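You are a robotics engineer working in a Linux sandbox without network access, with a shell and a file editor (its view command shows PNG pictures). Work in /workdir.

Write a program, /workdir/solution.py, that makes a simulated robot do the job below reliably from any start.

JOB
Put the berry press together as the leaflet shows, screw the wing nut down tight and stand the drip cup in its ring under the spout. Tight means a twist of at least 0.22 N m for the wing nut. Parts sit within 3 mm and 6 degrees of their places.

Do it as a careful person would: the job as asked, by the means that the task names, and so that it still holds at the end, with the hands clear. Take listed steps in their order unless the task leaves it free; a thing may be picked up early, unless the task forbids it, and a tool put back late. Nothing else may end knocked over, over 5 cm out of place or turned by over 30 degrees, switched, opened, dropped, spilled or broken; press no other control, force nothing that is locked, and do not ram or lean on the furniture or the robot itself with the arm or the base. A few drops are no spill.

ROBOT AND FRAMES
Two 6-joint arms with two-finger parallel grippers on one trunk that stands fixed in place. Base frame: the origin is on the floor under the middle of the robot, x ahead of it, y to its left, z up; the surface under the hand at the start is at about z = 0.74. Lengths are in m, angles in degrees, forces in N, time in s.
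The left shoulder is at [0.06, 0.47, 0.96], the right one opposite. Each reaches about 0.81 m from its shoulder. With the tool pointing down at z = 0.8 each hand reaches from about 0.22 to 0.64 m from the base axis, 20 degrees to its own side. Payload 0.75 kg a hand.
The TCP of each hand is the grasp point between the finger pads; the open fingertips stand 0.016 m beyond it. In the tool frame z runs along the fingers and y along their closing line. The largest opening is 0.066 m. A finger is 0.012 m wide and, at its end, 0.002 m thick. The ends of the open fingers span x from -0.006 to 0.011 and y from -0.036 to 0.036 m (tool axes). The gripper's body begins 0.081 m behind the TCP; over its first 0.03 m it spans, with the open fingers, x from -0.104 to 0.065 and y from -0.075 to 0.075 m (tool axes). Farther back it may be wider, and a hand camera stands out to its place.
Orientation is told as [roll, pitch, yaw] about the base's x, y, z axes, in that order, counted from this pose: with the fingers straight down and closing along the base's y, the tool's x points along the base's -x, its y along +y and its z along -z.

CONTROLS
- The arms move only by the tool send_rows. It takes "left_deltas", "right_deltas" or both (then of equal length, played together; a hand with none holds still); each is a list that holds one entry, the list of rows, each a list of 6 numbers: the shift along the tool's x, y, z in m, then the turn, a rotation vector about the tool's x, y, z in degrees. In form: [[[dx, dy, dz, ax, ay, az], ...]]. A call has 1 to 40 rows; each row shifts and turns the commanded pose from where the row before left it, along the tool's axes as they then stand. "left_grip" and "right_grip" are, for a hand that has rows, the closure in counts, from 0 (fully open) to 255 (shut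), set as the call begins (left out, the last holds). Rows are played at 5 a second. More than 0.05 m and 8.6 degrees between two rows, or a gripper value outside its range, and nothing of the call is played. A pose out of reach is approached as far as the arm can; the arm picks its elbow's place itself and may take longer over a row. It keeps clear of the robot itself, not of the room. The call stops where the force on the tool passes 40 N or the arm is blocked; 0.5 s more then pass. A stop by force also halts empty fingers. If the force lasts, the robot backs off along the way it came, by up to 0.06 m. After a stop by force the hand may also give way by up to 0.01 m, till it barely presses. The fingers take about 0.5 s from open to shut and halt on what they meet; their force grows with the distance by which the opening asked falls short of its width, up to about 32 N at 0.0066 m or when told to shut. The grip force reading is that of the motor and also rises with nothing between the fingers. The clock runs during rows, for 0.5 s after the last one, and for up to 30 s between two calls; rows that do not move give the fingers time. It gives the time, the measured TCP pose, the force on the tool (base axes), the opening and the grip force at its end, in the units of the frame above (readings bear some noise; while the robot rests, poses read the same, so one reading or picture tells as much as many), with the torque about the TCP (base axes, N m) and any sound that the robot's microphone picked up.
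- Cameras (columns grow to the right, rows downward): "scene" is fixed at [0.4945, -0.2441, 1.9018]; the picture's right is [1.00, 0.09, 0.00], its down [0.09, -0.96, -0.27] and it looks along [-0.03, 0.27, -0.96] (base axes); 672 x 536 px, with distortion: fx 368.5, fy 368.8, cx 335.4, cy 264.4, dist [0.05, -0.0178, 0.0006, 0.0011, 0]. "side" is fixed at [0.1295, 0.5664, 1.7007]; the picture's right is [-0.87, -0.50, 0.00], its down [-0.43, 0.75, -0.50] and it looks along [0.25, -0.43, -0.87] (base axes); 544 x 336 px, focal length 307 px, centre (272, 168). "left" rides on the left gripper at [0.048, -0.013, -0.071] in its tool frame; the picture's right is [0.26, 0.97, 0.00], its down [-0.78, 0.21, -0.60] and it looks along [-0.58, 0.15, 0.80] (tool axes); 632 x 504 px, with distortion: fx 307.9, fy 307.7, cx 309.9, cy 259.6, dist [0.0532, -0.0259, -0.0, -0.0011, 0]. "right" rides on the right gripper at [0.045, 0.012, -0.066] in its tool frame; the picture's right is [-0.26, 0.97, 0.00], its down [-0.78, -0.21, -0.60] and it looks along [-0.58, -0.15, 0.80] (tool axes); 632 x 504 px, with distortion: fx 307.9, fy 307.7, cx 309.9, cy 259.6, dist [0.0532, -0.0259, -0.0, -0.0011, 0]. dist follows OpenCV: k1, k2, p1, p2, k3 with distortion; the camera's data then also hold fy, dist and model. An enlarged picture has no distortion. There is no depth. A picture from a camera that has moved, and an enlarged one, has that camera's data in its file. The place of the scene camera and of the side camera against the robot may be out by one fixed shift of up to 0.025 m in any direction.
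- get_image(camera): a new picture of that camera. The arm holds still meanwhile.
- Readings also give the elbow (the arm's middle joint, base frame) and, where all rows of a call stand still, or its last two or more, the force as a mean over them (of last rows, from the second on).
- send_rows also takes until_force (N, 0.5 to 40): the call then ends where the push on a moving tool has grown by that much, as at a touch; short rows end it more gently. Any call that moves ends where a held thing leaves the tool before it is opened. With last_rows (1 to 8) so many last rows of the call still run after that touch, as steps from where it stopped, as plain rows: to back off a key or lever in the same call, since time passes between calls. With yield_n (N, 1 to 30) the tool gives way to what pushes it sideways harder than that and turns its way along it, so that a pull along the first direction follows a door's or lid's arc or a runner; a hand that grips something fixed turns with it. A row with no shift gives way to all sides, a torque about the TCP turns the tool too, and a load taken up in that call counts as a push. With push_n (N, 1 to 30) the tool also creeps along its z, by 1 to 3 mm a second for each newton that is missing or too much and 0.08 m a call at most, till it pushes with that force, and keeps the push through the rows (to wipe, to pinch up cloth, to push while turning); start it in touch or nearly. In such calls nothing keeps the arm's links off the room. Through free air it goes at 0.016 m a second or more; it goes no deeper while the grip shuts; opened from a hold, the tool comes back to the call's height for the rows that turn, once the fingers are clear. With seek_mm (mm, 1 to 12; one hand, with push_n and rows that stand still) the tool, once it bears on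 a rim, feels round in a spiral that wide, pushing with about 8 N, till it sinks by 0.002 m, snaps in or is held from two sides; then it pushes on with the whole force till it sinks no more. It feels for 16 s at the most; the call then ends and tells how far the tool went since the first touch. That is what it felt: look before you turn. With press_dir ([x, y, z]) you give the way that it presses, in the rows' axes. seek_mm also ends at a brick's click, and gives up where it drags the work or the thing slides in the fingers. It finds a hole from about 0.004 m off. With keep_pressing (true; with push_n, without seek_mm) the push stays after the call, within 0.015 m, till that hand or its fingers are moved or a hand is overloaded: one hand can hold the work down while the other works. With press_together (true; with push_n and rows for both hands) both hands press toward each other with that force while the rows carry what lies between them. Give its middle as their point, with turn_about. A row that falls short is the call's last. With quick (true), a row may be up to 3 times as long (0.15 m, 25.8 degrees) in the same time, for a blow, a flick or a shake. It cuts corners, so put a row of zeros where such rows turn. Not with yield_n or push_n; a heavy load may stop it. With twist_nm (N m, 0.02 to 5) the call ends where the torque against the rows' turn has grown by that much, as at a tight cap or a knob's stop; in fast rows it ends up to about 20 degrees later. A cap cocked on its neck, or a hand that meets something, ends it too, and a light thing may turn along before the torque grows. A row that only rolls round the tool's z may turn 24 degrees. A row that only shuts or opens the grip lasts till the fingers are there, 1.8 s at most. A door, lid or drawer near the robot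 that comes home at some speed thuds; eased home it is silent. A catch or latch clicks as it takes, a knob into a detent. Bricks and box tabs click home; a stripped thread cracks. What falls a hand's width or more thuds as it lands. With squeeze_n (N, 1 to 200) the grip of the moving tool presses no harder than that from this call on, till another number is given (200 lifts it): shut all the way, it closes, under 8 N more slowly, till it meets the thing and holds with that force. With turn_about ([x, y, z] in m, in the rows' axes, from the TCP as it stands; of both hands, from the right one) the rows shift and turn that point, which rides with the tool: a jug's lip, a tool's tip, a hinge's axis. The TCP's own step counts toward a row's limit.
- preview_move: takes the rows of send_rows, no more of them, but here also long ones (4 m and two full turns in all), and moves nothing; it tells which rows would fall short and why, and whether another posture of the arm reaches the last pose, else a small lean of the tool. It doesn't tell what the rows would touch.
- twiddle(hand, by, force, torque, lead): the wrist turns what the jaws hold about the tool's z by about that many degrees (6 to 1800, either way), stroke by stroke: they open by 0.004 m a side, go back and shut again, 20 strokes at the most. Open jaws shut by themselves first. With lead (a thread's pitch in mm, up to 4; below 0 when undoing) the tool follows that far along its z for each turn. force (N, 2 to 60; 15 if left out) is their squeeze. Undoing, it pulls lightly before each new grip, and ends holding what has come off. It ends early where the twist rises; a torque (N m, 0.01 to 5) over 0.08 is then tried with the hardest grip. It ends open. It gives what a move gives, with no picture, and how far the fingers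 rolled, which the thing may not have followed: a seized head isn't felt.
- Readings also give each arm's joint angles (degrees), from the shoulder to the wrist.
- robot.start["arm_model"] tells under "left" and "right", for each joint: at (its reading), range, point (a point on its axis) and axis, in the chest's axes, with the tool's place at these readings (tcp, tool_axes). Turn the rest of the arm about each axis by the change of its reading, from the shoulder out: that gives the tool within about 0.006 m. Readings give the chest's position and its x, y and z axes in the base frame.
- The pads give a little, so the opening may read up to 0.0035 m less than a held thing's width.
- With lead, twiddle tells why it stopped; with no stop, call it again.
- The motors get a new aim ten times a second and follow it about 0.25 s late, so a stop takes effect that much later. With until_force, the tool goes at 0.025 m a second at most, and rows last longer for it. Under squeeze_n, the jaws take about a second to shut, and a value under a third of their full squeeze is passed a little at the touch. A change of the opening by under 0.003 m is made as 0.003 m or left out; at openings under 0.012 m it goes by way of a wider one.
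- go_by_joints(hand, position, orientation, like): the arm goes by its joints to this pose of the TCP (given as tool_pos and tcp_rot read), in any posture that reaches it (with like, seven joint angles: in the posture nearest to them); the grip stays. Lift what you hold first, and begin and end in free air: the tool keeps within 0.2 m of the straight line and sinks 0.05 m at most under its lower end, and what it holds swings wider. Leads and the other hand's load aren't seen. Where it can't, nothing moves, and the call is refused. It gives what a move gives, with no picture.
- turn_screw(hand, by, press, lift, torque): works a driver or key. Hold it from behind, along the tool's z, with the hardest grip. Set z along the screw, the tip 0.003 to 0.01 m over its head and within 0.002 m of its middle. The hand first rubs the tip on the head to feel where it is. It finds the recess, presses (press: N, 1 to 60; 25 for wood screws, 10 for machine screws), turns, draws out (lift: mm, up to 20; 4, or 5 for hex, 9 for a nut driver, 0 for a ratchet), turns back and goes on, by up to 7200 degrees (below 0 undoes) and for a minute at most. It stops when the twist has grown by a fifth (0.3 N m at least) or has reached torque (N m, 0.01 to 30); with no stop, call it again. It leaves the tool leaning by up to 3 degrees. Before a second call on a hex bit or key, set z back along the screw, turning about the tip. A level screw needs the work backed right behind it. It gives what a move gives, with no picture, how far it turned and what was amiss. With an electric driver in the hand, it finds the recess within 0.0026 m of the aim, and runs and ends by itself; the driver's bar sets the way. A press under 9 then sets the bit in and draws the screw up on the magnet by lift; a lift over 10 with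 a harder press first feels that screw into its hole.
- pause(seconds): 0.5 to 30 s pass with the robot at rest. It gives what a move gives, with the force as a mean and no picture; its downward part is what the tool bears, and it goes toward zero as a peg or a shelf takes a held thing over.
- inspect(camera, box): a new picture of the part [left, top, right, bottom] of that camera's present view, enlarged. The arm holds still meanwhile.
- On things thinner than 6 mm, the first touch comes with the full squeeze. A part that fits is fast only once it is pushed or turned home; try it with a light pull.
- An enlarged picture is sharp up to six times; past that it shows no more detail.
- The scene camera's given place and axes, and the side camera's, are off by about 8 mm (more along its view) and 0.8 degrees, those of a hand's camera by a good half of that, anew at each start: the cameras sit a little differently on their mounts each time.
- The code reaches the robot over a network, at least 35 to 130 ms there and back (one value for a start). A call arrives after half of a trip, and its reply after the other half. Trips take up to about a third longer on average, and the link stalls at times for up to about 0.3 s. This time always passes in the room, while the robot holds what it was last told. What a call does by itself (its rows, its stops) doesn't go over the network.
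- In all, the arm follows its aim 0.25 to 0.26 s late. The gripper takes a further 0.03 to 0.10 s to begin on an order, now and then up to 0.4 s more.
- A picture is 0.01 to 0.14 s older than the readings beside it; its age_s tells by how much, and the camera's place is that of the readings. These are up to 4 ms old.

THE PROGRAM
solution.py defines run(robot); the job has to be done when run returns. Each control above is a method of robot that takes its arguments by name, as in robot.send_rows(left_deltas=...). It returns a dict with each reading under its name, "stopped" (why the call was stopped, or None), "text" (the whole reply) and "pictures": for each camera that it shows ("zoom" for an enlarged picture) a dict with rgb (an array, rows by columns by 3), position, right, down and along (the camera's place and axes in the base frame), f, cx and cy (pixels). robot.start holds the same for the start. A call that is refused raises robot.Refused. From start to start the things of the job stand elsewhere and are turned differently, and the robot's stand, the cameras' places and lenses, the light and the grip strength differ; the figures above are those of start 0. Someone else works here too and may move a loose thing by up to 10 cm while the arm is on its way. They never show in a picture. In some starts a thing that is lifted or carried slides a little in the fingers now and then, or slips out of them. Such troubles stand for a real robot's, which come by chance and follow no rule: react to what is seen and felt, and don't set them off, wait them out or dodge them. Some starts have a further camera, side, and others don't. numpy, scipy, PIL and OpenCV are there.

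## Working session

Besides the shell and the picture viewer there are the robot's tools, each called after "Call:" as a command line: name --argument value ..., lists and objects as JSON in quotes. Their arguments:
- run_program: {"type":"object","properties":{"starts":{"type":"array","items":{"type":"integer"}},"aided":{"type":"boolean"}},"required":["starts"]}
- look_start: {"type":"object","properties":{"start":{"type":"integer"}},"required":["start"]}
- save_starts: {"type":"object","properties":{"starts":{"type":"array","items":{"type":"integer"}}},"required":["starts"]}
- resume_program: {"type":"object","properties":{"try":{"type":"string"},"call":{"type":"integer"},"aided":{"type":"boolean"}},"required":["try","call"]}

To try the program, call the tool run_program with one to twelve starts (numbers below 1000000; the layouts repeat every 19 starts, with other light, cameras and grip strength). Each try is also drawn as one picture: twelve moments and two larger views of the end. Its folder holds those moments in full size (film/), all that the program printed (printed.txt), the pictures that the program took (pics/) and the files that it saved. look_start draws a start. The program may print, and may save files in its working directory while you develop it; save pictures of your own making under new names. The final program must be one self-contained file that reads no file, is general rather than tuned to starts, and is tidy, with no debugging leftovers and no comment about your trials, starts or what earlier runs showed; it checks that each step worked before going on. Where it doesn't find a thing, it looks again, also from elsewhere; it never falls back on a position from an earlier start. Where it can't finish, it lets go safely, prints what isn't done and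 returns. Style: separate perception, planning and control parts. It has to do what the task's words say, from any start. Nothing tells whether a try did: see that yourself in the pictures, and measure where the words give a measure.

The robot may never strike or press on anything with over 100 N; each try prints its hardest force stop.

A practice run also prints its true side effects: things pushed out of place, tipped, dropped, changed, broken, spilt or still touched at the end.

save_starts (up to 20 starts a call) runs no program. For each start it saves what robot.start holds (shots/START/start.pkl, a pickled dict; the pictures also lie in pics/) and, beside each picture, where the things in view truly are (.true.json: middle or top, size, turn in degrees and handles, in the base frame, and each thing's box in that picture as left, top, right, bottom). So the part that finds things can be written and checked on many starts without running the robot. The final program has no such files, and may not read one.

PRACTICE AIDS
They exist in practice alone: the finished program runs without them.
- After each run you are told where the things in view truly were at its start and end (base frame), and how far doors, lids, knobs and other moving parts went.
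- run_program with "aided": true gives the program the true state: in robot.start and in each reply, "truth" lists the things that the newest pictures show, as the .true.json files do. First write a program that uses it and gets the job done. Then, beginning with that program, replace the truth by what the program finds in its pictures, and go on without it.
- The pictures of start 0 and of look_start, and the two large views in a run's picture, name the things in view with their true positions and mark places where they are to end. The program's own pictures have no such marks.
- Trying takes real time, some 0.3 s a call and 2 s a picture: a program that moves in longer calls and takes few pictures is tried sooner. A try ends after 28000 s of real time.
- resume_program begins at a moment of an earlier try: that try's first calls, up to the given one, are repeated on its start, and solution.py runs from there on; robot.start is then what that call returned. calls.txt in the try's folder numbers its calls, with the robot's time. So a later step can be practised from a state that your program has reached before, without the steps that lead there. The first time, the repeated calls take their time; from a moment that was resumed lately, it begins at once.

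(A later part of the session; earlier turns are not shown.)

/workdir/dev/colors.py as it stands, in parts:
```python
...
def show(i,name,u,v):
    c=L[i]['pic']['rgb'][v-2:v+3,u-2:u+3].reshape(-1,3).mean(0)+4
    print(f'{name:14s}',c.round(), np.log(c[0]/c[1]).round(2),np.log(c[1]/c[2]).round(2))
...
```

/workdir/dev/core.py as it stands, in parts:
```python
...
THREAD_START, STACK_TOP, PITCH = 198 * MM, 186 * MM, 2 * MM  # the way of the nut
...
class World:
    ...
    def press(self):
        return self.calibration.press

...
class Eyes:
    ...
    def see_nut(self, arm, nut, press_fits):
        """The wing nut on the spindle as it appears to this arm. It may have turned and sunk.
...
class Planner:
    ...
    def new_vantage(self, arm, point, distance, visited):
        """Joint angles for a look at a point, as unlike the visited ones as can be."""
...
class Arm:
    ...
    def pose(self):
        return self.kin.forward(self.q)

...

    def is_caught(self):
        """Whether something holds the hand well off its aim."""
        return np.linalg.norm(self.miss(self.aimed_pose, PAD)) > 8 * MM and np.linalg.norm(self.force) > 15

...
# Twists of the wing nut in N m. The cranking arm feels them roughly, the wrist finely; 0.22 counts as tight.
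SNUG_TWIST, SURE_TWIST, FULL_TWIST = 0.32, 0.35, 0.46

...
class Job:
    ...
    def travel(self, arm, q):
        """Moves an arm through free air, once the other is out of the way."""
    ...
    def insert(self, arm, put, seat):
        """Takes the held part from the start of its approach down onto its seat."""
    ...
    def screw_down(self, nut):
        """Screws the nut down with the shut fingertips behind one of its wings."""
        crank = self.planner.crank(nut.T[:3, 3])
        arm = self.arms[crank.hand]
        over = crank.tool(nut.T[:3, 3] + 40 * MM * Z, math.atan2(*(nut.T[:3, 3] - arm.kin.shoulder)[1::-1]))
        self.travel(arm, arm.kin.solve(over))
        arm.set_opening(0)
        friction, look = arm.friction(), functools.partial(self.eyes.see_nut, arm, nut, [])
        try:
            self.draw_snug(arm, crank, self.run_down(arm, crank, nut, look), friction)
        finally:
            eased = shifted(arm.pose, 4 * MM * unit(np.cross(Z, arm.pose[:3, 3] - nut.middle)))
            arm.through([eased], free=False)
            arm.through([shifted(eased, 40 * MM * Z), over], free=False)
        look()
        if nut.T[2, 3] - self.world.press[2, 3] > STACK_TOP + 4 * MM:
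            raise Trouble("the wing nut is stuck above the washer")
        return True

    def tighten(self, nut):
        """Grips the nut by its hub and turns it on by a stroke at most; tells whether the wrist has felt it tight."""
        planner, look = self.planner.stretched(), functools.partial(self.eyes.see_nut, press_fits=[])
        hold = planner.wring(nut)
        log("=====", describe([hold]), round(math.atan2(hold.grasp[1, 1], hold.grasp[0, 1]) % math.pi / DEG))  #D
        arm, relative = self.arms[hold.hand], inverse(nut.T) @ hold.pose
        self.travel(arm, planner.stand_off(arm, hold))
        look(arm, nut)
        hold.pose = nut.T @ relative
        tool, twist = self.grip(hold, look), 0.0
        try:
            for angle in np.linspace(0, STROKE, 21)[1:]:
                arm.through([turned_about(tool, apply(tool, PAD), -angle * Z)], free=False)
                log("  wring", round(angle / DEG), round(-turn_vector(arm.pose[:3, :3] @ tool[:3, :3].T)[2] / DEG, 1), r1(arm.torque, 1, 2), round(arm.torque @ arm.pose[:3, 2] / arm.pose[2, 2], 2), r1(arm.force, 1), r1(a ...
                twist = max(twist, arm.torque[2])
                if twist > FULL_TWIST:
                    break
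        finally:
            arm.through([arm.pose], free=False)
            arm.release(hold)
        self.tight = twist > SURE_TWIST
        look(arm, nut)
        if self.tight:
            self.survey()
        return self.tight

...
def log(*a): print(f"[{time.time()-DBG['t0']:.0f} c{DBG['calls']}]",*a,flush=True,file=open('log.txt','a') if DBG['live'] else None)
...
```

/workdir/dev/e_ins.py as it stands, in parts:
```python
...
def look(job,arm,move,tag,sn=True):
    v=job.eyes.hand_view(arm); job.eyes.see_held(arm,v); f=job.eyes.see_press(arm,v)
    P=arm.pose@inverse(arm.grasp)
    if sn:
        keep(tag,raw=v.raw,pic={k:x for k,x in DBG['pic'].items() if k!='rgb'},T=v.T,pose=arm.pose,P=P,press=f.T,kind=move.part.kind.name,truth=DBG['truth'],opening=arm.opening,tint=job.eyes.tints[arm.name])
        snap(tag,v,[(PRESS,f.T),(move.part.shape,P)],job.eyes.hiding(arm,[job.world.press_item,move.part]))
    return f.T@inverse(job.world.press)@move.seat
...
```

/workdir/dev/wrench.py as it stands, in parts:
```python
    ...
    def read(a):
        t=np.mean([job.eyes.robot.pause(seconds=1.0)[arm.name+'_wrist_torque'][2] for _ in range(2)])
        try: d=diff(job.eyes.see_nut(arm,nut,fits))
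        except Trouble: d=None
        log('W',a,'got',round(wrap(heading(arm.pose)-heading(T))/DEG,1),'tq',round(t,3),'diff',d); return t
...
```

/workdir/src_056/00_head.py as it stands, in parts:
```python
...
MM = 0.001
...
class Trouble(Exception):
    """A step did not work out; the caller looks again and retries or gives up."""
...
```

```bash
cd /workdir; cat > /tmp/e.py <<'EOF'
import sys; sys.path.insert(0,'dev'); from ed import *
sub('50','''    def is_caught(self):''','''    def twist(self):
        """The torque about the vertical that the tool meets: the mean of the whole arm's and the last joint's reckoning."""
        axis = self.pose[:3, 2]
        return (self.torque[2] + self.torque @ axis / axis[2]) / 2

    def is_caught(self):''')
sub('60','twist = max(twist, arm.torque[2])','twist = max(twist, arm.twist())')
sub('60','0.32, 0.35, 0.46','0.32, 0.35, 0.44')
sub('60','''        look()
        if nut.T[2, 3] - self.world.press[2, 3] > STACK_TOP + 4 * MM:
            raise Trouble("the wing nut is stuck above the washer")
        return True
''','''        self.check_nut(arm, nut)
        return True

    def check_nut(self, arm, nut):
        """Sees that the nut has come down onto the washer, from elsewhere if it does not show."""
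        visited = [arm.q]
        for _ in range(3):
            with contextlib.suppress(Trouble):
                self.eyes.see_nut(arm, nut, [])
                break
            visited.append(self.planner.new_vantage(arm, nut.middle, 0.2, visited))
            self.travel(arm, visited[-1])
        if nut.T[2, 3] - self.world.press[2, 3] > STACK_TOP + 2.5 * MM:
            raise Trouble("the wing nut is not down on the washer")
''')
sub('60','''        self.tight = twist > SURE_TWIST
        look(arm, nut)
''','''        self.check_nut(arm, nut)
        self.tight = twist > SURE_TWIST
''')
EOF
python3 /tmp/e.py; python3 - <<'EOF'
import glob,re
H=[]
for f in glob.glob('runs/0[345]*/log.txt'):
    L=open(f).read().split('\n')
    for k,l in enumerate(L):
        if '] nut 0' in l and any('  draw' in x or 'wring' in x for x in L[max(0,k-3):k]):
            H.append(float(re.findall(r'-?\d+\.?\d*',l.split('] nut')[1])[4]))
print(sorted(H))
EOF
cat src/00_head.py src/10_geometry.py
```

```text
[185.4, 185.5, 185.5, 185.6, 185.8, 185.8, 185.8, 186.0, 186.0, 186.0, 186.1, 186.1, 186.1, 186.1, 186.2, 186.2, 186.2, 186.2, 186.2, 186.2, 186.2, 186.3, 186.3, 186.3, 186.4, 186.4, 186.4, 186.5, 186.5, 186.6, 186.6, 186.6, 186.6, 186.6, 186.7, 186.7, 186.7, 186.7, 186.8, 186.8, 186.8, 186.9, 186.9, 186.9, 186.9, 186.9, 186.9, 186.9, 186.9, 187.0, 187.0, 187.1, 187.2, 187.3, 187.4, 187.5, 187.7, 188.2, 188.2, 188.3, 188.3, 188.4, 188.5, 188.6, 188.7, 188.7, 188.9]
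"""Assembles the berry press with two arms.

The program has four parts: geometry and part models, perception (model fitting in the
pictures), planning (grasps, reach, clearance, regrasps) and control (arm motion and the
steps of the leaflet). Lengths are in metres, angles in radians unless a name says degrees.
"""
import contextlib
import copy
import functools
import itertools
import math

import cv2
import numpy as np
from numpy.lib.stride_tricks import sliding_window_view
from scipy.linalg import block_diag
from scipy.optimize import linprog
from scipy.spatial import ConvexHull
from scipy.spatial.transform import Rotation

cv2.setNumThreads(1)

MM = 0.001
DEG = math.pi / 180
X, Y, Z = np.eye(3)
TABLE_Z = 0.74
HANDS = ("left", "right")


class Trouble(Exception):
    """A step did not work out; the caller looks again and retries or gives up."""


class Missing(Trouble):
    """No part of a kind is to be found or within reach."""
# ======================================================================================
# Geometry
# ======================================================================================

def unit(v):
    v = np.asarray(v, float)
    return v / (np.linalg.norm(v, axis=-1, keepdims=True) + 1e-12)


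def turn(vector):
    """Rotation matrix of a rotation vector."""
    return cv2.Rodrigues(np.asarray(vector, float))[0]


def turn_vector(R):
    return Rotation.from_matrix(R).as_rotvec()


def turn_between(a, b):
    """The least rotation that takes direction a to direction b."""
    a, b = unit(a), unit(b)
    axis = np.cross(a, b)
    if np.linalg.norm(axis) < 1e-9:
        axis = np.cross(a, X if abs(a[0]) < 0.9 else Y)
    return turn(unit(axis) * angle_between(a, b))


def angle_between(a, b):
    return math.acos(np.clip(unit(a) @ unit(b), -1, 1))


def wrap(angle, period=2 * math.pi):
    return (angle + period / 2) % period - period / 2


def frame(position=(0, 0, 0), R=None):
    T = np.eye(4)
    T[:3, 3] = position
    if R is not None:
        T[:3, :3] = R
    return T


def upright(position, yaw=0.0):
    return frame(position, turn(Z * yaw))


def heading(T):
    return math.atan2(T[1, 0], T[0, 0])


def inverse(T):
    return frame(-T[:3, :3].T @ T[:3, 3], T[:3, :3].T)


def apply(T, points):
    return np.asarray(points) @ T[:3, :3].T + T[:3, 3]


def shifted(T, vector):
    return frame(T[:3, 3] + vector, T[:3, :3])


def moved(T, step):
    """T shifted by step[:3] and turned about its own origin by step[3:] (outer axes)."""
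    return frame(T[:3, 3] + step[:3], turn(step[3:]) @ T[:3, :3])


def step_between(A, B):
    """The step that moves A onto B."""
    return np.r_[B[:3, 3] - A[:3, 3], turn_vector(B[:3, :3] @ A[:3, :3].T)]


def turned_about(T, point, vector):
    R = turn(vector)
    return frame(point + R @ (T[:3, 3] - point), R @ T[:3, :3])


def spread(shift, tilt, axes=None):
    """Covariance of a step with these standard deviations along and about the given axes."""
    sigma = np.r_[np.broadcast_to(shift, 3), np.broadcast_to(tilt, 3)]
    A = np.kron(np.eye(2), np.eye(3) if axes is None else axes)
    return A @ np.diag(sigma ** 2) @ A.T


def lever(offset):
    """Matrix that takes a body's step about one point to its step about a point offset from it."""
    A = np.eye(6)
    A[:3, 3:] = np.cross(np.eye(3), offset).T
    return A


def spread_about(T, point, cov):
    """Covariance of a step of T, given that of a step of the same body about another point."""
    A = lever(T[:3, 3] - point)
    return A @ cov @ A.T


def between(A, B, stride=5 * MM):
    """Poses on the straight way from A to B, without A."""
    step = step_between(A, B)
    count = max(1, math.ceil(np.linalg.norm(step[:3]) / stride), math.ceil(np.linalg.norm(step[3:]) * 0.12 / stride))
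    return [moved(A, step * (k + 1) / count) for k in range(count)]


class Block:
    """A convex solid, given by its corners."""

    def __init__(self, corners):
        self.corners = np.asarray(corners, float)
        planes = ConvexHull(self.corners).equations
        planes = planes[np.unique(planes.round(5) + 0.0, axis=0, return_index=True)[1]]
        self.normals, self.offsets = planes[:, :3], planes[:, 3]
        self.middle = (self.corners.min(0) + self.corners.max(0)) / 2
        self.radius = np.linalg.norm(self.corners - self.middle, axis=1).max()

    def distance(self, points):
        return (points @ self.normals.T + self.offsets).max(-1)

    def blocks_view(self, points, eye):
        """Which of the segments from the points to the eye pass through the solid."""
        start = points @ self.normals.T + self.offsets
        rate = self.normals @ eye + self.offsets - start
        t = -start / np.where(np.abs(rate) < 1e-12, 1e-12, rate)
        enter = np.where(rate < 0, t, 0).max(1)
        leave = np.where(rate >= 0, t, 1).min(1)
        return np.maximum(enter, 0) < np.minimum(leave, 1)

    def edges(self, spacing):
        """Rows of point, tangent and the normals of the two faces that meet there."""
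        on = np.abs(self.corners @ self.normals.T + self.offsets) < 1e-6
        rows = []
        for i, j in itertools.combinations(range(len(self.normals)), 2):
            ends = self.corners[on[:, i] & on[:, j]]
            if len(ends) < 2:
                continue
            along = unit(np.cross(self.normals[i], self.normals[j]))
            a, b = ends[np.argmin(ends @ along)], ends[np.argmax(ends @ along)]
            count = int(np.linalg.norm(b - a) / spacing + 0.41)
            rows += [np.r_[a + (b - a) * (k + 0.5) / count, along, self.normals[i], self.normals[j]]
                     for k in range(count)]
        return np.reshape(rows, (-1, 12))

    def outline(self, eye, spacing):
        return np.zeros((0, 12))


class Tube:
    """An upright cylinder, hollow if inner > 0."""

    def __init__(self, inner, outer, low, high, x=0.0, y=0.0):
        self.inner, self.outer, self.low, self.high = inner, outer, low, high
        self.middle = np.array([x, y, (low + high) / 2])
        self.radius = math.hypot(outer, (high - low) / 2)
        angles = np.arange(16) * math.pi / 8
        self.corners = np.array([[x + outer * math.cos(a), y + outer * math.sin(a), z]
                                 for z in (low, high) for a in angles])

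    def distance(self, points):
        r = np.hypot(points[..., 0] - self.middle[0], points[..., 1] - self.middle[1])
        side = np.maximum(r - self.outer, self.inner - r) if self.inner else r - self.outer
        end = np.abs(points[..., 2] - self.middle[2]) - (self.high - self.low) / 2
        return np.where((side > 0) & (end > 0), np.hypot(side, end), np.maximum(side, end))

    def blocks_view(self, points, eye):
        ray = eye - points
        rise = np.where(np.abs(ray[:, 2]) < 1e-12, 1e-12, ray[:, 2])
        t0, t1 = (self.low - points[:, 2]) / rise, (self.high - points[:, 2]) / rise
        enter, leave = np.maximum(np.minimum(t0, t1), 0), np.minimum(np.maximum(t0, t1), 1)
        start, flat = points[:, :2] - self.middle[:2], ray[:, :2]
        nearest = np.clip(-(start * flat).sum(1) / ((flat ** 2).sum(1) + 1e-18), enter, leave)
        r_enter, r_leave, r_least = (np.linalg.norm(start + flat * t[:, None], axis=1)
                                     for t in (enter, leave, nearest))
        return (enter < leave) & (r_least < self.outer) & (np.maximum(r_enter, r_leave) > self.inner)

    def edges(self, spacing):
        rows = []
        for radius, outward in ((self.outer, 1), (self.inner, -1)):
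            count = int(2 * math.pi * radius / spacing + 0.41)
            angles = (np.arange(count) + 0.5) * 2 * math.pi / max(count, 1)
            radial = np.c_[np.cos(angles), np.sin(angles), np.zeros(count)]
            for z, up in ((self.high, 1), (self.low, -1)):
                rows.append(np.c_[radial * radius + [*self.middle[:2], z], np.cross(Z, radial),
                                  np.tile(Z * up, (count, 1)), radial * outward])
        return np.vstack(rows)

    def outline(self, eye, spacing):
        """The two straight lines along which the wall turns away from the eye."""
        to_eye = eye[:2] - self.middle[:2]
        count = int((self.high - self.low) / spacing + 0.41)
        if np.linalg.norm(to_eye) < 1.05 * self.outer or not count:
            return np.zeros((0, 12))
        rows = []
        for side in (-1, 1):
            a = math.atan2(to_eye[1], to_eye[0]) + side * math.acos(self.outer / np.linalg.norm(to_eye))
            radial, front, back = ([math.cos(b), math.sin(b), 0] for b in (a, a - side * 0.6, a + side * 0.6))
            line = np.tile(np.r_[self.middle + np.multiply(radial, self.outer), Z, front, back], (count, 1))
            line[:, 2] = self.low + (np.arange(count) + 0.5) / count * (self.high - self.low)
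            rows.append(line)
        return np.vstack(rows)


def box(xs, ys, zs, yaw=0.0):
    """A block between the given bounds (in mm), turned about z."""
    return Block(np.array(list(itertools.product(xs, ys, zs))) * MM @ turn(Z * yaw).T)


def tube(inner, outer, low, high, x=0.0, y=0.0):
    """A tube with its sizes in mm."""
    return Tube(inner * MM, outer * MM, low * MM, high * MM, x * MM, y * MM)


class Shape:
    """A rigid body made of coloured blocks and tubes, with sample points along its edges.

    groups maps a colour class to its solids; those under None only hide things.
    keep, a function of points in mm, picks the edge points that are worth fitting.
    """

    def __init__(self, groups, spacing=3 * MM, keep=None):
        self.groups, self.spacing, self.keep = groups, spacing, keep
        self.colours = [name for name in groups if name]
        self.solids = [solid for group in groups.values() for solid in group]
        self.corners = np.vstack([solid.corners for solid in self.solids])
        self.middle = (self.corners.min(0) + self.corners.max(0)) / 2
        self.radius = np.linalg.norm(self.corners - self.middle, axis=1).max()
        self.fixed_edges = self._exposed(lambda solid: solid.edges(spacing))

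    def _exposed(self, sample):
        """Sampled edge points that no other solid covers, each with its colour's index."""
        found = [(sample(solid), k) for k, name in enumerate(self.colours) for solid in self.groups[name]]
        rows = np.vstack([np.zeros((0, 13))] + [np.c_[part, np.full(len(part), k)] for part, k in found])
        if self.keep is not None:
            rows = rows[self.keep(rows[:, :3] / MM)]
        if not len(rows):
            return rows
        faces = rows[:, 6:9], rows[:, 9:12]
        probes = [rows[:, :3] + 0.4 * MM * a - 0.1 * MM * unit(b - a * (a * b).sum(1)[:, None])
                  for a, b in (faces, faces[::-1])]
        return rows[self.distance(np.array(probes)).min(0) > 0]

    def distance(self, points):
        return np.min([solid.distance(points) for solid in self.solids], axis=0)

    def edges(self, eye):
        return np.vstack([self.fixed_edges, self._exposed(lambda solid: solid.outline(eye, self.spacing))])

    def blocks_view(self, points, eye):
        hidden = np.zeros(len(points), bool)
        ray = eye - points
        length = (ray ** 2).sum(1)
        for solid in (self.solids if passes_near(points, ray, length, self).any() else ()):
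            near = ~hidden & passes_near(points, ray, length, solid)
            if near.any():
                hidden[near] = solid.blocks_view(points[near], eye)
        return hidden


def passes_near(points, ray, length, body):
    """Which segments cross the sphere round a solid or shape."""
    offset = body.middle - points
    t = np.clip((offset * ray).sum(1) / length, 0, 1)
    return ((offset - ray * t[:, None]) ** 2).sum(1) < body.radius ** 2
```

```bash
cd /workdir; sed -i 's/> STACK_TOP + 2.5 \* MM:/> STACK_TOP + 4 * MM:/' src/60_job.py; cat src/30_vision.py
```

```text
# ======================================================================================
# Perception: pictures and model fitting
# ======================================================================================

# Colour classes after white balance: ranges of log(R/G), log(G/B) and of the brightness
# relative to the table top. The first two are corrected for the paling of bright colours.
# A second set of ranges is for a face that mirrors the light.
COLOURS = {
    "red": [((0.50, 3.0), (-0.6, 0.7), (0.02, 1.4))],
    "wood": [((0.215, 0.50), (0.325, 0.85), (0.18, 2.2))],
    "tray": [((0.12, 0.26), (0.16, 0.35), (0.25, 1.2))],
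    "brown": [((0.235, 0.65), (0.04, 0.37), (0.08, 1.0)), ((0.135, 0.35), (0.04, 0.175), (0.55, 1.5))],
    "brass": [((-0.20, 0.70), (0.80, 4.0), (0.12, 2.0)), ((-0.05, 0.22), (0.50, 4.0), (0.7, 2.5))],
    "pale": [((-0.10, 0.11), (-0.10, 0.20), (0.40, 3.0))],
    "paper": [((-0.10, 0.11), (-0.06, 0.20), (1.15, 3.0))],
    "steel": [((-0.12, 0.30), (-0.12, 0.30), (0.20, 3.0))],
    "black": [((-0.11, 0.13), (-0.11, 0.15), (0.0, 0.52))],
}
ORIENTATIONS = 8


def white_point(rgb):
    """Colour of the grey table top in a picture."""
    pixels = rgb[::3, ::3].reshape(-1, 3).astype(float) + 1
    tint, level = np.diff(np.log(pixels), axis=1), pixels.mean(1)
    middle, lit = np.zeros(2), level > 0.42 * np.percentile(level, 97)
    for width in (0.2, 0.12, 0.07, 0.05):
        grey = lit & (np.abs(tint - middle).max(1) < width)
        if grey.sum() < 50:
            return np.full(3, np.percentile(level, 75))
        middle = np.median(tint[grey], axis=0)
    colour = np.exp(np.r_[0, np.cumsum(middle)])
    return colour / colour.mean() * np.percentile(level[grey], 40)


def exposed_white(rgb, tint):
    """The table's colour in a picture of a camera whose tint is known but whose exposure varies."""
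    pixels = rgb[::3, ::3].reshape(-1, 3) / (tint / tint.mean()) + 1
    level = pixels.mean(1)
    grey = (np.abs(np.diff(np.log(pixels), axis=1)).max(1) < 0.06) & (level > 0.9 * level.mean())
    white = np.percentile(level[grey], 40) if grey.mean() > 0.03 else 1.55 * level.mean()
    return tint / tint.mean() * white


def colour_match(rgb, name, least=0.0):
    """How well white-balanced colours fit a class, from least to 1."""
    log, level = np.log(rgb + 0.03), (rgb[..., 0] + rgb[..., 1] + rgb[..., 2]) / 3
    gain = 0.7 + 0.55 * level
    values, best = (gain * (log[..., 0] - log[..., 1]), gain * (log[..., 1] - log[..., 2]), level), least
    for ranges in COLOURS[name]:
        match = 1.0
        for value, (low, high), soft in zip(values, ranges, (0.05, 0.07, 0.08)):
            match = match * np.clip(np.minimum(value - low, high - value) / soft + 0.5, 0, 1)
        best = np.maximum(best, match)
    return best


class View:
    """One picture with its camera. T takes the camera's axes to the base frame."""

    def __init__(self, picture, white, T=None, blur=0.7):
        self.raw = picture["rgb"]
        self.height, self.width = self.raw.shape[:2]
        self.rgb = cv2.GaussianBlur(self.raw.astype(np.float32) / np.float32(white), (0, 0), blur)
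        self.focal = np.array([picture["f"], picture.get("fy", picture["f"])], float)
        self.centre = np.array([picture["cx"], picture["cy"]], float) - 0.5
        self.dist = np.array(picture.get("dist", np.zeros(5)), float)
        self.T = camera_frame(picture) if T is None else T
        self.usable = np.ones((self.height, self.width), bool)
        self.leniency, self._maps = 0.0, {}

    def lenient(self):
        """The same view, in which any colour passes for half of a match, so that shapes count for more."""
        other = copy.copy(self)
        other.leniency, other._maps = 0.55, {}
        return other

    @property
    def eye(self):
        return self.T[:3, 3]

    def depth(self, points):
        return (points - self.eye) @ self.T[:3, 2]

    def project(self, points):
        local = (np.asarray(points) - self.eye) @ self.T[:3, :3]
        depth = np.maximum(local[..., 2], 1e-4)
        x, y = local[..., 0] / depth, local[..., 1] / depth
        k1, k2, p1, p2, k3 = self.dist
        r2 = np.minimum(x * x + y * y, 2.2)
        gain = 1 + r2 * (k1 + r2 * (k2 + r2 * k3))
        bent = np.stack([x * gain + 2 * p1 * x * y + p2 * (r2 + 2 * x * x),
                         y * gain + 2 * p2 * x * y + p1 * (r2 + 2 * y * y)], -1)
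        return bent * self.focal + self.centre

    def rays(self, pixels):
        flat = (np.reshape(pixels, (-1, 1, 2)) - self.centre) / self.focal
        flat = cv2.undistortPoints(flat, np.eye(3), self.dist)[:, 0]
        return unit(np.c_[flat, np.ones(len(flat))] @ self.T[:3, :3].T)

    def at_height(self, pixels, z):
        rays = self.rays(pixels)
        return self.eye + rays * ((z - self.eye[2]) / np.minimum(rays[:, 2], -1e-3))[:, None]

    def scale(self, point):
        """Pixels per metre at a point."""
        return self.focal[0] / max(self.depth(point), 0.01)

    def shows(self, pixels, margin=2):
        u, v = np.rint(np.clip(np.moveaxis(pixels, -1, 0), -1e5, 1e5)).astype(int)
        inside = (u >= margin) & (v >= margin) & (u < self.width - margin) & (v < self.height - margin)
        return inside & self.usable[np.clip(v, 0, self.height - 1), np.clip(u, 0, self.width - 1)]

    def sample(self, image, pixels):
        return cv2.remap(image, np.float32(pixels), None, cv2.INTER_LINEAR, borderMode=cv2.BORDER_REPLICATE)

    def window(self, point, half, resolution):
        """A small square view that looks straight at a point, and its pixels' places in this one."""
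        R = turn_between(self.T[:3, 2], point - self.eye) @ self.T[:3, :3]
        size, focal = 2 * half + 1, resolution * np.linalg.norm(point - self.eye)
        line = (np.arange(2 * size) - size + 0.5) / (2 * focal)
        points = self.eye + np.dstack([*np.meshgrid(line, line), np.ones((2 * size, 2 * size))]) @ R.T
        pixels = np.float32(self.project(points))
        rgb, pixels = (cv2.resize(image, (size, size), interpolation=cv2.INTER_AREA)
                       for image in (self.sample(self.rgb, pixels), pixels))
        window = View(dict(rgb=rgb, f=focal, cx=size / 2, cy=size / 2), 1, frame(self.eye, R), blur=0.4)
        window.usable, window.leniency = self.shows(pixels), self.leniency
        return window, pixels

    def outline(self, shape, T):
        """Mask of the pixels that the hulls of a shape's solids cover."""
        mask = np.zeros((self.height, self.width), np.uint8)
        for solid in shape.solids:
            corners = apply(T, solid.corners)
            if self.depth(corners).min() > 0.01:
                cv2.fillConvexPoly(mask, cv2.convexHull(np.int32(self.project(corners).round())), 1)
        return mask > 0

    def colour_map(self, name):
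        if name not in self._maps:
            self._maps[name] = colour_match(self.rgb, name, self.leniency).astype(np.float32)
        return self._maps[name]

    def edge_maps(self):
        """For each edge direction, how near each pixel is to such an edge (0 to 1)."""
        if "edges" not in self._maps:
            level = self.rgb.mean(2) + 0.08
            mix = np.float32([[1 / 3, 1 / 3, 1 / 3], [1, -1, 0], [0, 1, -1]])
            channels = self.rgb @ mix.T
            gx, gy = (cv2.Sobel(channels, cv2.CV_32F, i, 1 - i) / (4 * level[..., None]) for i in (1, 0))
            xx, xy, yy = (gx * gx).sum(2), (gx * gy).sum(2), (gy * gy).sum(2)
            size = np.sqrt(np.hypot(xx - yy, 2 * xy))
            strength = np.clip((size - 0.03) / (size + 0.05), 0, 1) * self.usable
            direction = np.arctan2(2 * xy, xx - yy)
            self._maps["edges"] = np.stack([
                cv2.GaussianBlur(strength * np.maximum(np.cos(direction - k * 2 * math.pi / ORIENTATIONS), 0) ** 2,
                                 (0, 0), 1.0) for k in range(ORIENTATIONS)]).astype(np.float32)
        return self._maps["edges"]


def camera_frame(picture):
    axes = np.array([picture["right"], picture["down"], picture["along"]], float).T
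    return frame(picture["position"], Rotation.from_matrix(axes).as_matrix())


class Contour:
    """The edge points of a shape that a view can see, with their normals in the picture.

    A normal points off the shape at an outline and toward the darker face at a crease.
    A face that is seen at a glancing angle shines and loses its colour.
    """

    def __init__(self, view, shape, T, others=(), most=400):
        eye = apply(inverse(T), view.eye)
        rows = shape.edges(eye)
        to_eye = unit(eye - rows[:, :3])
        facing = np.c_[(rows[:, 6:9] * to_eye).sum(1), (rows[:, 9:12] * to_eye).sum(1)]
        light = np.c_[rows[:, 6:9] @ T[2, :3], rows[:, 9:12] @ T[2, :3]]
        crease = facing.min(1) > 0
        faint = (np.abs(light[:, 0] - light[:, 1]) < 0.45) | (facing.min(1) < 0.06)
        keep = (facing.max(1) > 0) & ~(crease & faint)
        lengths = keep * np.linalg.norm(np.cross(rows[:, 3:6], to_eye), axis=1)
        keep &= np.diff(np.floor(np.cumsum(np.minimum(1.25 * lengths, 1))), prepend=0) > 0
        self.possible = max(keep.sum(), 1)
        world = apply(T, rows[:, :3])
        keep &= (view.depth(world) > 0.01) & view.shows(view.project(world), 4)
        index = np.flatnonzero(keep)
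        lifted = apply(T, rows[index, :3] + 0.35 * MM * (rows[index, 6:9] + rows[index, 9:12] + to_eye[index]))
        for solid, place in ((shape, T), *others):
            back = inverse(place)
            clear = ~solid.blocks_view(apply(back, lifted), apply(back, view.eye))
            index, lifted = index[clear], lifted[clear]
        self.seen = len(index)
        if len(index) > most:
            index = index[np.linspace(0, len(index) - 1, most).astype(int)]
        rows, facing, light, self.crease = rows[index], facing[index], light[index], crease[index]
        first = np.where(self.crease, light[:, 0] > light[:, 1], facing[:, 0] > facing[:, 1])
        own = np.where(first[:, None], rows[:, 6:9], rows[:, 9:12])
        other = np.where(first[:, None], rows[:, 9:12], rows[:, 6:9])
        self.on_top = np.where(first, light[:, 0], light[:, 1]) > 0.8
        self.glancing = facing.max(1) < 0.2
        self.colours = [(name, rows[:, 12] == k) for k, name in enumerate(shape.colours)]
        self.local, self.points = rows[:, :3], apply(T, rows[:, :3])
        self.pixels = view.project(self.points)
        tangent = unit(view.project(apply(T, self.local + 1e-4 * rows[:, 3:6])) - self.pixels)
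        self.normals = np.c_[-tangent[:, 1], tangent[:, 0]]
        off_face = other + own * np.where(self.crease, -(own * other).sum(1), 1)[:, None]
        outward = view.project(apply(T, self.local + 1e-4 * off_face)) - self.pixels
        self.normals *= np.where((outward * self.normals).sum(1) < 0, -1, 1)[:, None]

    def __len__(self):
        return len(self.points)

    def jacobian(self, view, origin):
        """Motion of each point along its normal, in pixels, per step of the shape."""
        rate = np.stack([((view.project(self.points + 1e-5 * axis) - self.pixels) * self.normals).sum(1)
                         for axis in np.eye(3)], 1) / 1e-5
        return np.c_[rate, np.cross(self.points - origin, rate)]

    def candidates(self, view, reach):
        """Offsets and weights of the picture's edges along each normal."""
        steps = np.arange(-reach - 4, reach + 5)
        line = self.pixels[:, None] + steps[:, None] * self.normals[:, None]
        across = 1.3 * np.c_[-self.normals[:, 1], self.normals[:, 0]][:, None]
        rgb = sum(view.sample(view.rgb, line + side * across) for side in (-1, 0, 1)) / 3
        change, mean = rgb[:, 2:] - rgb[:, :-2], (rgb[:, 2:] + rgb[:, :-2]) / 2 + 0.06
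        level = mean.mean(2)
        darker = -change.mean(2) / level
        tint = np.linalg.norm(change + darker[..., None] * mean, axis=2) / level
        size = np.hypot(darker, 2.5 * tint) * level
        before, here, after = size[:, 1:-3], size[:, 2:-2], size[:, 3:-1]
        contrast = here / level[:, 2:-2]
        match = np.zeros(rgb.shape[:2])
        for name, chosen in self.colours:
            match[chosen] = colour_match(rgb[chosen], name, view.leniency)
        inner, outer = np.maximum(match[:, :-6], match[:, 1:-5]), np.maximum(match[:, 5:-1], match[:, 6:])
        inner[self.glancing] = np.maximum(inner[self.glancing], 0.8)
        wrong_way = np.where(darker[:, 2:-2] < 0, outer, 0) * np.where(self.crease | self.on_top, 0.85, 0.2)[:, None]
        weight = np.clip((contrast - 0.02) / (contrast + 0.05), 0, 1) * (0.15 + 0.85 * inner) * (1 - wrong_way)
        weight *= np.where(self.crease[:, None], 0.3 + 0.7 * outer, 1 - 0.3 * outer)
        weight *= (here > before) & (here >= after) & view.shows(line[:, 3:-3])
        offset = steps[3:-3] + 0.5 * (after - before) / np.maximum(2 * here - before - after, 1e-6)
        best = np.argsort(-weight, axis=1)[:, :3 + reach // 4]
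        return np.take_along_axis(offset, best, 1), np.take_along_axis(weight, best, 1)


class Fit:
    """Result of fitting a shape to a picture."""

    def __init__(self, T, cov, quality=0.0, seen=0.0, support=0.0):
        self.T, self.cov, self.quality, self.seen, self.support = T, cov, quality, seen, support
        self.merit = quality * min(1.0, 0.4 + 0.8 * seen)

    def sigma(self):
        return np.sqrt(np.diag(self.cov))


def best_of(fits, default=None):
    return max(fits, key=lambda fit: fit.merit, default=default)


def emphasis(J, information):
    """Weights of the contour points that let a short edge, which alone pins down some motion, count like a long one."""
    leverage = ((J @ np.linalg.inv(J.T @ J * (50 / len(J)) + information)) * J).sum(1)
    return 0.4 / len(J) + 0.6 * leverage / leverage.sum()


def best_step(J, offsets, weights, cov, mean, reach):
    """Random search for the step that puts the most contour points on edges."""
    random = np.random.default_rng(0)
    grid = np.arange(-reach - 1, reach + 2)
    information, middle, width = np.linalg.inv(cov), mean, cov
    best, shares = np.zeros(6), emphasis(J, information)
    for blur in (0.3 * reach, 0.2 * reach, 0.13 * reach, 0.08 * reach):
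        table = (weights[..., None] * np.exp(-0.5 * ((grid - offsets[..., None]) / max(blur, 1.0)) ** 2)).max(1)
        table[:, [0, -1]] = 0
        steps = np.vstack([best, middle + random.standard_normal((500, 6)) @ np.linalg.cholesky(width).T])
        cells = np.clip(np.rint(steps @ J.T) + reach + 1, 0, len(grid) - 1).astype(int)
        away = steps - mean
        score = table[np.arange(len(J)), cells] @ shares - 0.003 * ((away @ information) * away).sum(1)
        elite = steps[np.argsort(-score)[:30]]
        best, middle, width = elite[0], elite[:10].mean(0), np.cov(elite.T) + 0.01 * cov
    return best


def refine(view, shape, T, cov, others=(), start=None, reach=None):
    """Fits a shape's edges to the picture, given a prior pose T and its covariance."""
    prior, information = T, np.linalg.inv(cov)
    T = T if start is None else start
    fit = Fit(T, cov)
    for stage, widths in enumerate(((2.5, 1.8), (1.8, 1.3, 1.0), (1.0, 0.8, 0.8))):
        contour = Contour(view, shape, T, others, 200 if stage == 0 else 400)
        if len(contour) < 12:
            return Fit(prior, cov)
        J, mean = contour.jacobian(view, T[:3, 3]), step_between(T, prior)
        doubt = np.percentile(np.sqrt(((J @ cov) * J).sum(1)), 80)
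        span = int(np.clip(2.5 * doubt if reach is None else reach, 4, 30)) if stage == 0 else 4
        offsets, weights = contour.candidates(view, span)
        step = np.zeros(6)
        if span > 4:
            narrowed = cov * min(1.0, (span / (2.5 * doubt)) ** 2)
            step = best_step(J, offsets, weights, narrowed, mean if start is None else step, span)
        trust = min(1.0, 50 / len(contour)) / 0.5 ** 2
        for width in widths:
            support = weights * np.exp(-0.5 * ((offsets - (J @ step)[:, None]) / width) ** 2)
            target = np.take_along_axis(offsets, support.argmax(1)[:, None], 1)[:, 0]
            weighted = J.T * (support.max(1) * trust)
            total = weighted @ J + information
            step = np.linalg.solve(total, weighted @ target + information @ mean)
        T = moved(T, step)
        errors, strengths = np.abs(offsets - (J @ step)[:, None]), np.minimum(weights / 0.4, 1)
        fit = Fit(T, np.linalg.inv(total), (strengths * (errors < 1.2)).max(1).mean(), contour.seen / contour.possible,
                  (strengths / (1 + (errors / 1.5) ** 3)).max(1) @ emphasis(J, information))
    return fit


def thorough_fit(view, shape, T, cov, others=(), start=None, reach=None, hops=12):
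    """Refines a pose, then hops along the directions that the picture pins down least, in case a better fit lies there.

    A poor fit gets a second opinion that goes less by colour, as light may gleam on a part.
    """
    random, information = np.random.default_rng(0), np.linalg.inv(cov)

    def rated(fit, trust=1.0):
        away = step_between(T, fit.T)
        fit.quality *= trust
        fit.merit = trust * fit.support * min(1.0, 0.4 + 0.8 * fit.seen) - 0.003 * min(away @ information @ away, 30)
        return fit

    best = rated(refine(view, shape, T, cov, others, start, reach))
    for hop in range(hops):
        loose = np.linalg.inv(0.5 * information + np.linalg.inv(best.cov) / (100, 400, 1600)[hop % 3])
        step = np.linalg.cholesky(loose) @ random.standard_normal(6) * (hop < hops - 1)
        best = best_of([best, rated(refine(view, shape, T, cov, others, moved(best.T, step), 7))])
    if best.quality < 0.55:
        best = best_of([best, rated(refine(view.lenient(), shape, T, cov, others, best.T, 7), 0.8)])
    return best


def slide_search(view, shape, poses, radius, others=(), worth=None, resolution=550):
    """Slides the contour of each pose over the picture; returns (score, pose) pairs, best first.

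    The poses lie close together and slide level. worth weighs the picture's pixels.
    """
    middle = np.mean([apply(T, shape.middle) for T in poses], axis=0)
    reach, half = int(radius * resolution) + 1, int((radius + 1.3 * shape.radius) * resolution) + 8
    window, source = view.window(middle, half, resolution)
    weight = 1.0 if worth is None else view.sample(worth, source)
    size = (2 * reach + 1,) * 2
    edges, colours = (sliding_window_view(maps, size, axis=(1, 2)) for maps in (
        window.edge_maps(), np.stack([window.colour_map(name) * weight for name in shape.colours])))
    remoteness = 0.03 * (np.square(np.indices(size) - reach)).sum(0) / reach ** 2
    results = []
    for T in poses:
        contour = Contour(window, shape, T, others, 64)
        if len(contour) < 12:
            continue

        def at(offset):
            corner = np.rint(contour.pixels + offset * contour.normals).astype(int) - reach
            return np.clip(corner, 0, window.width - size[0]).T[::-1]

        bins = np.rint(np.arctan2(*contour.normals.T[::-1]) * ORIENTATIONS / math.pi).astype(int) % ORIENTATIONS
        kinds = np.argmax([chosen for _, chosen in contour.colours], axis=0)
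        inside, outside = colours[(kinds, *at(-1.3))], colours[(kinds, *at(2.2))]
        outside[~contour.crease] = 1 - outside[~contour.crease]
        edge = edges[(bins, *at(0))]
        score = (0.2 * edge + inside * (0.8 * edge + 0.25 * outside)).mean(0)
        score *= min(1.0, 0.5 + 0.7 * contour.seen / contour.possible)
        row, column = np.unravel_index(np.argmax(score - remoteness), size)
        point = apply(T, shape.middle)
        place = window.at_height(window.project(point) + [column - reach, row - reach], point[2])[0]
        results.append((score[row, column], shifted(T, place - point)))
    return sorted(results, key=lambda pair: -pair[0])
```

```bash
cd /workdir; cat src/32_mosaic.py src/35_calibration.py; sed -n '80,$p' src/36_world.py; cat src/37_detect.py
```

```text
def overhead_picture(wide, tiles, scale=1250):
    """Joins enlarged pictures of the scene camera into one that looks straight down on the table."""
    whole = View(wide, np.ones(3))
    eye, size = whole.eye, np.array([1.7, 0.8]) * scale
    width, height = size.astype(int)
    picture = dict(rgb=np.zeros((height, width, 3), np.uint8), position=eye, right=-Y, down=-X, along=-Z,
                   f=scale * (eye[2] - TABLE_Z), cx=(0.85 - eye[1]) * scale, cy=(0.92 - eye[0]) * scale)
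    grid = np.stack(np.meshgrid(np.arange(4.5, width, 10), np.arange(4.5, height, 10)), -1)
    table = View(picture, np.ones(3)).at_height(grid, TABLE_Z).reshape(*grid.shape[:2], 3)

    def pixels_in(view):
        return cv2.resize(np.float32(view.project(table)), (width, height), interpolation=cv2.INTER_LINEAR)

    base = cv2.remap(np.float32(whole.raw), pixels_in(whole), None, cv2.INTER_LINEAR)
    total, weights = base * 1e-3, np.full((height, width), 1e-3, np.float32)
    for tile in tiles:
        view = View(tile, np.ones(3))
        u, v = cv2.split(pixels_in(view))
        weight = np.clip(np.minimum(np.minimum(u, view.width - 1 - u), np.minimum(v, view.height - 1 - v)), 0, 20)
        x, y, w, h = cv2.boundingRect(np.uint8(weight > 0))
        if min(w, h) > 20:
            part = np.s_[y:y + h, x:x + w]
            rgb = view.sample(np.float32(view.raw), np.dstack([u[part], v[part]]))
            gain = np.median(((base[part] + 2) / (rgb + 2))[::4, ::4][weight[part][::4, ::4] > 0], axis=0)
            total[part] += rgb * gain * weight[part][..., None]
            weights[part] += weight[part]
    picture["rgb"] = np.uint8(np.clip(total / weights[..., None], 0, 255))
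    return picture
class Calibration:
    """Kalman filter for the errors of the joints' readings and of the scene camera's place.

    Its state also holds the pose of the press, which serves as the common landmark.
    """

    PARTS = {"left": slice(0, 6), "right": slice(6, 12), "scene": slice(12, 18), "press": slice(18, 24)}
    UNMODELLED = (1.5 * MM, 0.45 * DEG)

    def __init__(self, scene, press):
        self.offsets = {hand: np.zeros(6) for hand in HANDS}
        self.scene, self.press = scene, press
        joints = np.diag((np.array([1.2, 1.2, 1.2, 2.5, 2.0, 1.5]) * DEG) ** 2)
        self.cov = block_diag(joints, joints, spread(15 * MM, 1 * DEG),
                              spread((40 * MM, 40 * MM, 1 * MM), (0.05 * DEG, 0.05 * DEG, 6 * DEG)))

    def sensitivity(self, arm, T, own):
        """How a body at T seems to move, seen from an arm or the scene camera, per error of the state."""
        H = np.zeros((6, 24))
        if arm is None:
            name, origin, J = "scene", self.scene[:3, 3], np.eye(6)
        else:
            name, origin, J = arm.name, arm.pose[:3, 3], arm.kin.jacobian(arm.q)
        H[:, self.PARTS[name]] = -lever(T[:3, 3] - origin) @ J
        if own is None:
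            H[:, self.PARTS["press"]] = np.eye(6)
        return H

    def doubt(self, arm, T, own=None):
        """Covariance of the apparent pose of the press, or of another body whose own covariance is given."""
        H = self.sensitivity(arm, T, own)
        cov = H @ self.cov @ H.T + (0 if own is None else own)
        if arm is None:
            return cov + spread(0.3 * MM, 0.2 * DEG)
        return cov + spread_about(T, arm.pose[:3, 3], spread(*self.UNMODELLED))

    def learn(self, arm, fit, T, own=None):
        """Takes in a fit that had T and its doubt() as the prior."""
        prior = self.doubt(arm, T, own)
        gain = self.cov @ self.sensitivity(arm, T, own).T @ np.linalg.inv(prior)
        change = gain @ step_between(T, fit.T)
        self.cov = self.cov - gain @ (prior - fit.cov) @ gain.T
        for hand in HANDS:
            self.offsets[hand] = self.offsets[hand] + change[self.PARTS[hand]]
        self.scene = moved(self.scene, change[self.PARTS["scene"]])
        self.press = moved(self.press, change[self.PARTS["press"]])

    def level_places(self, radius, cell=2 * MM):
        """Points, a centimetre apart, round which the table or a slab on it is level within a radius."""
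        corner, heights = np.array([0.1, -0.62]), np.zeros((350, 620), np.uint8)
        solids = [apply(item.T, solid.corners) for item in self.items(self.parts) for solid in item.shape.solids]
        for corners in sorted(solids, key=lambda corners: corners[:, 2].max()):
            if corners[:, 2].min() < TABLE_Z + 25 * MM:
                outline = cv2.convexHull(np.int32((corners[:, 1::-1] - corner[::-1]) / cell))
                cv2.fillConvexPoly(heights, outline, round((corners[:, 2].max() - TABLE_Z) / MM) + 10)
        disc = cv2.getStructuringElement(cv2.MORPH_ELLIPSE, (2 * round(radius / cell) + 1,) * 2)
        level = (cv2.erode(heights, disc) == cv2.dilate(heights, disc)) & (heights < 35)
        points = np.c_[corner + 5 * cell * np.argwhere(level[::5, ::5]), np.zeros(level[::5, ::5].sum())]
        points = points[self.on_table(points, radius)]
        points[:, 2] = self.ground(points)
        return points[points[:, 2] < self.ground(points, slabs_only=True) + MM]

    def rest(self, kind, T, eye):
        """The pose moved along the line of sight onto the ground, and tipped as the ground demands."""
        for _ in range(2):
            points, middle = apply(T, kind.points), apply(T, kind.shape.middle)
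            if kind is STAVE or kind is WASHER:
                lowest = points[points[:, 2] < points[:, 2].min() + 3 * MM]
                gaps = lowest[:, 2] - np.percentile(self.ground(lowest, kind is STAVE), 65 if kind is STAVE else 95)
            else:
                gaps, arms = points[:, 2] - self.ground(points), np.c_[np.ones(len(points)), (points - middle)[:, :2]]
                plane = linprog([1, 0, 0], -arms, gaps, bounds=[(None, None), (-0.4, 0.4), (-0.4, 0.4)]).x
                T, gaps = turned_about(T, middle, [plane[2], -plane[1], 0]), gaps + arms[:, 1:] @ plane[1:]
            T = shifted(T, (middle - eye) / (eye[2] - middle[2]) * gaps.min())
        return T

    def misfit(self, kind, T):
        """How far a part that rests on the table or a slab seems to float over it, by errors of measuring."""
        points = apply(T, kind.points)
        lowest = points[points[:, 2] < points[:, 2].min() + 3 * MM]
        gap = lowest[:, 2].min() - np.percentile(self.ground(lowest, slabs_only=True), 65)
        return gap if gap < 5 * MM else 0.0

    def levelled(self, kind, T):
        """The pose set upright, if it is nearly so and the ground bears the part all round; else the pose as it is."""
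        if kind is None or angle_between(T[:3, 2], Z) > (8 if kind is STAVE else 25) * DEG:
            return T
        middle = apply(T, kind.shape.middle)
        level = turned_about(T, middle, turn_vector(turn_between(T[:3, 2], Z)))
        feet = apply(level, kind.points[kind.points[:, 2] < 4 * MM])
        heights = self.ground(feet, slabs_only=kind is STAVE)
        bearings = np.sort(np.arctan2(*(feet - middle)[heights > heights.max() - MM].T[1::-1]))
        return level if np.diff(np.r_[bearings, bearings[0] + 2 * math.pi]).max() < 160 * DEG else T

    def props_up(self, kind, T):
        """Whether anything stands near enough to the raised part of a leaning body to bear it."""
        points = apply(T, kind.points)
        points = points[points[:, 2] > points[:, 2].min() + 7 * MM]
        return any(item.distance(points).min() < 6 * MM for item in self.items())
ON_TABLE = spread((5 * MM, 5 * MM, 1 * MM), (0.1 * DEG, 0.1 * DEG, 2 * DEG))


def press_guesses(view):
    """Rough poses of the press, from the largest red patches in a view."""
    mask = cv2.morphologyEx(np.uint8(view.colour_map("red") > 0.5), cv2.MORPH_OPEN, np.ones((5, 5)))
    _, _, stats, middles = cv2.connectedComponentsWithStats(mask)
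    for k in np.argsort(-stats[1:, 4])[:2] + 1:
        place = view.at_height(middles[k], TABLE_Z + DISH_FLOOR)[0] - DISH_FLOOR * Z
        poses = [upright(place, yaw * DEG) for yaw in range(0, 360, 6)]
        for _, T in slide_search(view, PRESS, poses, 25 * MM, resolution=400)[:1]:
            yield T


def find_press(view, others=()):
    """A first calibration from the press in the overhead view, or None. Other views may show where to look."""
    for source in (view, *others):
        for T in press_guesses(source):
            calibration = Calibration(view.T, T)
            fit = refine(view, PRESS, T, calibration.doubt(None, T), reach=10 if source is view else 30)
            if fit.quality > (0.55 if source is view else 0.45):
                calibration.learn(None, fit, T)
                return calibration
    return None


def find_fixtures(view, world):
    """Finds the two trays beside the press and the leaflet behind it. The trays level the scene camera."""
    calibration, found = world.calibration, []
    for shape, places in ((RACK, [(-0.3, 0)]), (TRAY, [(0.33, 0)]), (LEAFLET, [(-0.22, 0.27), (0, 0.27), (0.22, 0.27)])):
        view.T, hits = calibration.scene, []
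        for x, y in places:
            poses = [world.press @ upright([x, y, 0], yaw * DEG) for yaw in range(-21, 22, 3)]
            hits += slide_search(view, shape, poses, 130 * MM, resolution=300)[:1]
        for _, T in sorted(hits, key=lambda pair: -pair[0])[:1]:
            fit = refine(view, shape, T, calibration.doubt(None, T, ON_TABLE), reach=14)
            if fit.quality > 0.45:
                found.append((shape, inverse(view.T) @ fit.T))
                if shape is not LEAFLET:
                    calibration.learn(None, fit, T, ON_TABLE)
    view.T = calibration.scene
    for shape, seen in found:
        T = view.T @ seen
        world.fixtures.append(Item(shape, upright([*T[:2, 3], TABLE_Z], heading(T))))


def bare_table(view, world):
    """Points of the smooth grey surface that reaches in between the things, kept well inside its edges."""
    log = np.log(cv2.resize(view.rgb, None, fx=0.25, fy=0.25, interpolation=cv2.INTER_AREA) + 0.03)
    rough = cv2.morphologyEx(log, cv2.MORPH_GRADIENT, np.ones((3, 3))).max(2)
    plain = (np.abs(np.diff(log, axis=2)).max(2) < 0.08) & (np.abs(log[..., 1]) < 0.5) & (rough < 0.06)
    _, labels = cv2.connectedComponents(cv2.erode(np.uint8(plain), np.ones((2, 2))), connectivity=4)
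    cells = np.argwhere(cv2.erode(np.uint8(plain), np.ones((7, 7))))[::5]
    points, labels = view.at_height(4.0 * cells[:, ::-1], TABLE_Z), labels[tuple(cells.T)]
    return points[np.isin(labels, labels[world.on_table(points, -20 * MM)]), :2]


def fit_resting(view, world, kind, T, others, worth):
    """Refines a rough pose of a part on the table, and rates how well it explains the picture."""
    lying = T[2, 2] < 0.9
    for again in range(2):
        start = world.rest(kind, T, view.eye)
        slope = 7 * DEG if lying else 1 * DEG + 0.3 * angle_between(start[:3, 2], Z)
        cov = spread_about(start, start[:3, 3] if lying else apply(start, kind.shape.middle),
                           spread((3 * MM, 3 * MM, 1.5 * MM), (slope, slope, 6 * DEG)))
        fit = refine(view, kind.shape, start, cov, others)
        T = fit.T
        if fit.merit < 0.35:
            break
        if kind is HOOP and not again:
            turns = [T @ upright((0, 0, 0), yaw * DEG) for yaw in range(0, 180, 3)]
            T = slide_search(view, LUGS, turns, 0, resolution=1000)[0][1]
    contour = Contour(view, kind.shape, fit.T, others, 100)
    if len(contour) < 12:
        return Fit(T, cov)
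    fit.merit *= min(1.0, 0.15 + view.sample(worth, (contour.pixels - 3 * contour.normals)[None]).mean())
    if kind is STAVE:
        beyond = (contour.pixels + 4 * contour.normals)[None]
        outside = view.sample(np.uint8(view.outline(kind.shape, fit.T)), beyond) == 0
        spill = view.sample(view.colour_map(kind.colour), beyond) * (view.sample(worth, beyond) > 0.9)
        fit.merit *= 1 - 0.6 * spill[outside].sum() / (outside.sum() + 1)
        if 0.12 < fit.T[2, 2] < 0.9 and not world.props_up(kind, fit.T):
            fit.merit *= 0.8
    inside = np.min([item.distance(apply(fit.T, kind.points)) for item in world.items()], axis=0)
    inside = (inside < -1.5 * MM) & (apply(fit.T, kind.points)[:, 2] > TABLE_Z + 10 * MM)
    fit.merit *= 1 - min(0.5, 2 * inside.mean())
    fit.merit *= 0.8 ** sum(item.kind is kind and np.linalg.norm(item.middle - apply(fit.T, kind.shape.middle)) < 25 * MM
                            for item in world.letdowns)
    return fit


def unexplained(view, world, kind):
    """For each pixel, from 0 to 1, how far it may belong to a part of a kind that is yet to be found."""
    worth = np.ones((view.height, view.width), np.float32)
    worth[view.outline(PRESS_BULK, world.press)] = 0.65 if kind.colour == "wood" else 1.0
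    worth[view.outline(PRESS_BODY, world.press)] = 0.45
    for item in world.items():
        if item.kind or item.shape is LEAFLET:
            worth[view.outline(item.shape, item.T)] = 0.0 if item.kind is kind else 0.45
    return worth


def detect(view, world, kind, lying=False, least=0.5):
    """Adds to the world the parts of a kind that it lacks and that the view shows."""
    worth = unexplained(view, world, kind)
    cell = float(np.clip(4 * MM * (view.eye[2] - TABLE_Z) / kind.height, 25 * MM, 110 * MM))
    cells = [np.array([x, y, TABLE_Z]) for x in np.arange(0.16 + cell, 0.8 + cell, 1.8 * cell)
             for y in np.arange(-0.8 + cell, 0.8 + cell, 1.8 * cell)]
    hunches = {}
    while world.lacks(kind):
        others, fresh = world.sights(), cv2.integral(view.colour_map(kind.colour) * (worth > 0.5))
        for k, place in enumerate(cells):
            if k not in hunches:
                hunches[k] = [fit_resting(view, world, kind, T, others, worth)
                              for T in rough_poses(view, kind, place, cell, lying, worth, fresh)]
        best = best_of(itertools.chain(*hunches.values()))
        if best is None or best.merit < least:
            return
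        part = Item(kind.shape, best.T, kind)
        part.merit = best.merit  #D
        world.parts.append(part)
        worth[view.outline(part.shape, part.T)] = 0
        hunches = {k: fits for k, fits in hunches.items()
                   if all(np.linalg.norm(apply(fit.T, kind.shape.middle) - part.middle) > 55 * MM for fit in fits)}


def rough_poses(view, kind, place, cell, lying, worth, fresh):
    """Likely poses of a kind near a place. fresh sums up the unexplained pixels of its colour."""
    middle = place + Z * kind.height / 2
    pixel, scale = view.project(middle), view.scale(middle)
    (u0, v0), (u1, v1) = (np.clip(pixel + side * cell * scale, 0, (view.width, view.height)).astype(int)
                          for side in (-1, 1))
    if view.depth(middle) < 0.05 or fresh[v1, u1] - fresh[v0, u1] - fresh[v1, u0] + fresh[v0, u0] < 1e-4 * scale ** 2:
        return []
    found = []
    for postures in kind.postures if lying else kind.postures[:1]:
        poses = [frame(place - R @ kind.shape.middle * [1, 1, 0] + Z * (4 * MM - (kind.shape.corners @ R[2]).min()), R)
                 for R in postures]
        found += slide_search(view, kind.shape, poses, cell, worth=worth)[:3 if kind is STAVE else 1]
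    bar = max([0.25] + [0.75 * score for score, _ in found])
    return [T for score, T in found if score > bar]


def detect_all(view, world):
    """Looks for all missing parts that are plain to see."""
    for kind in (PLATE, SIEVE, CUP, SPACER, WASHER, NUT, HOOP, STAVE):
        detect(view, world, kind, least=0.66 if kind is STAVE else 0.5)
    detect(view, world, STAVE, lying=True, least=0.6)
```

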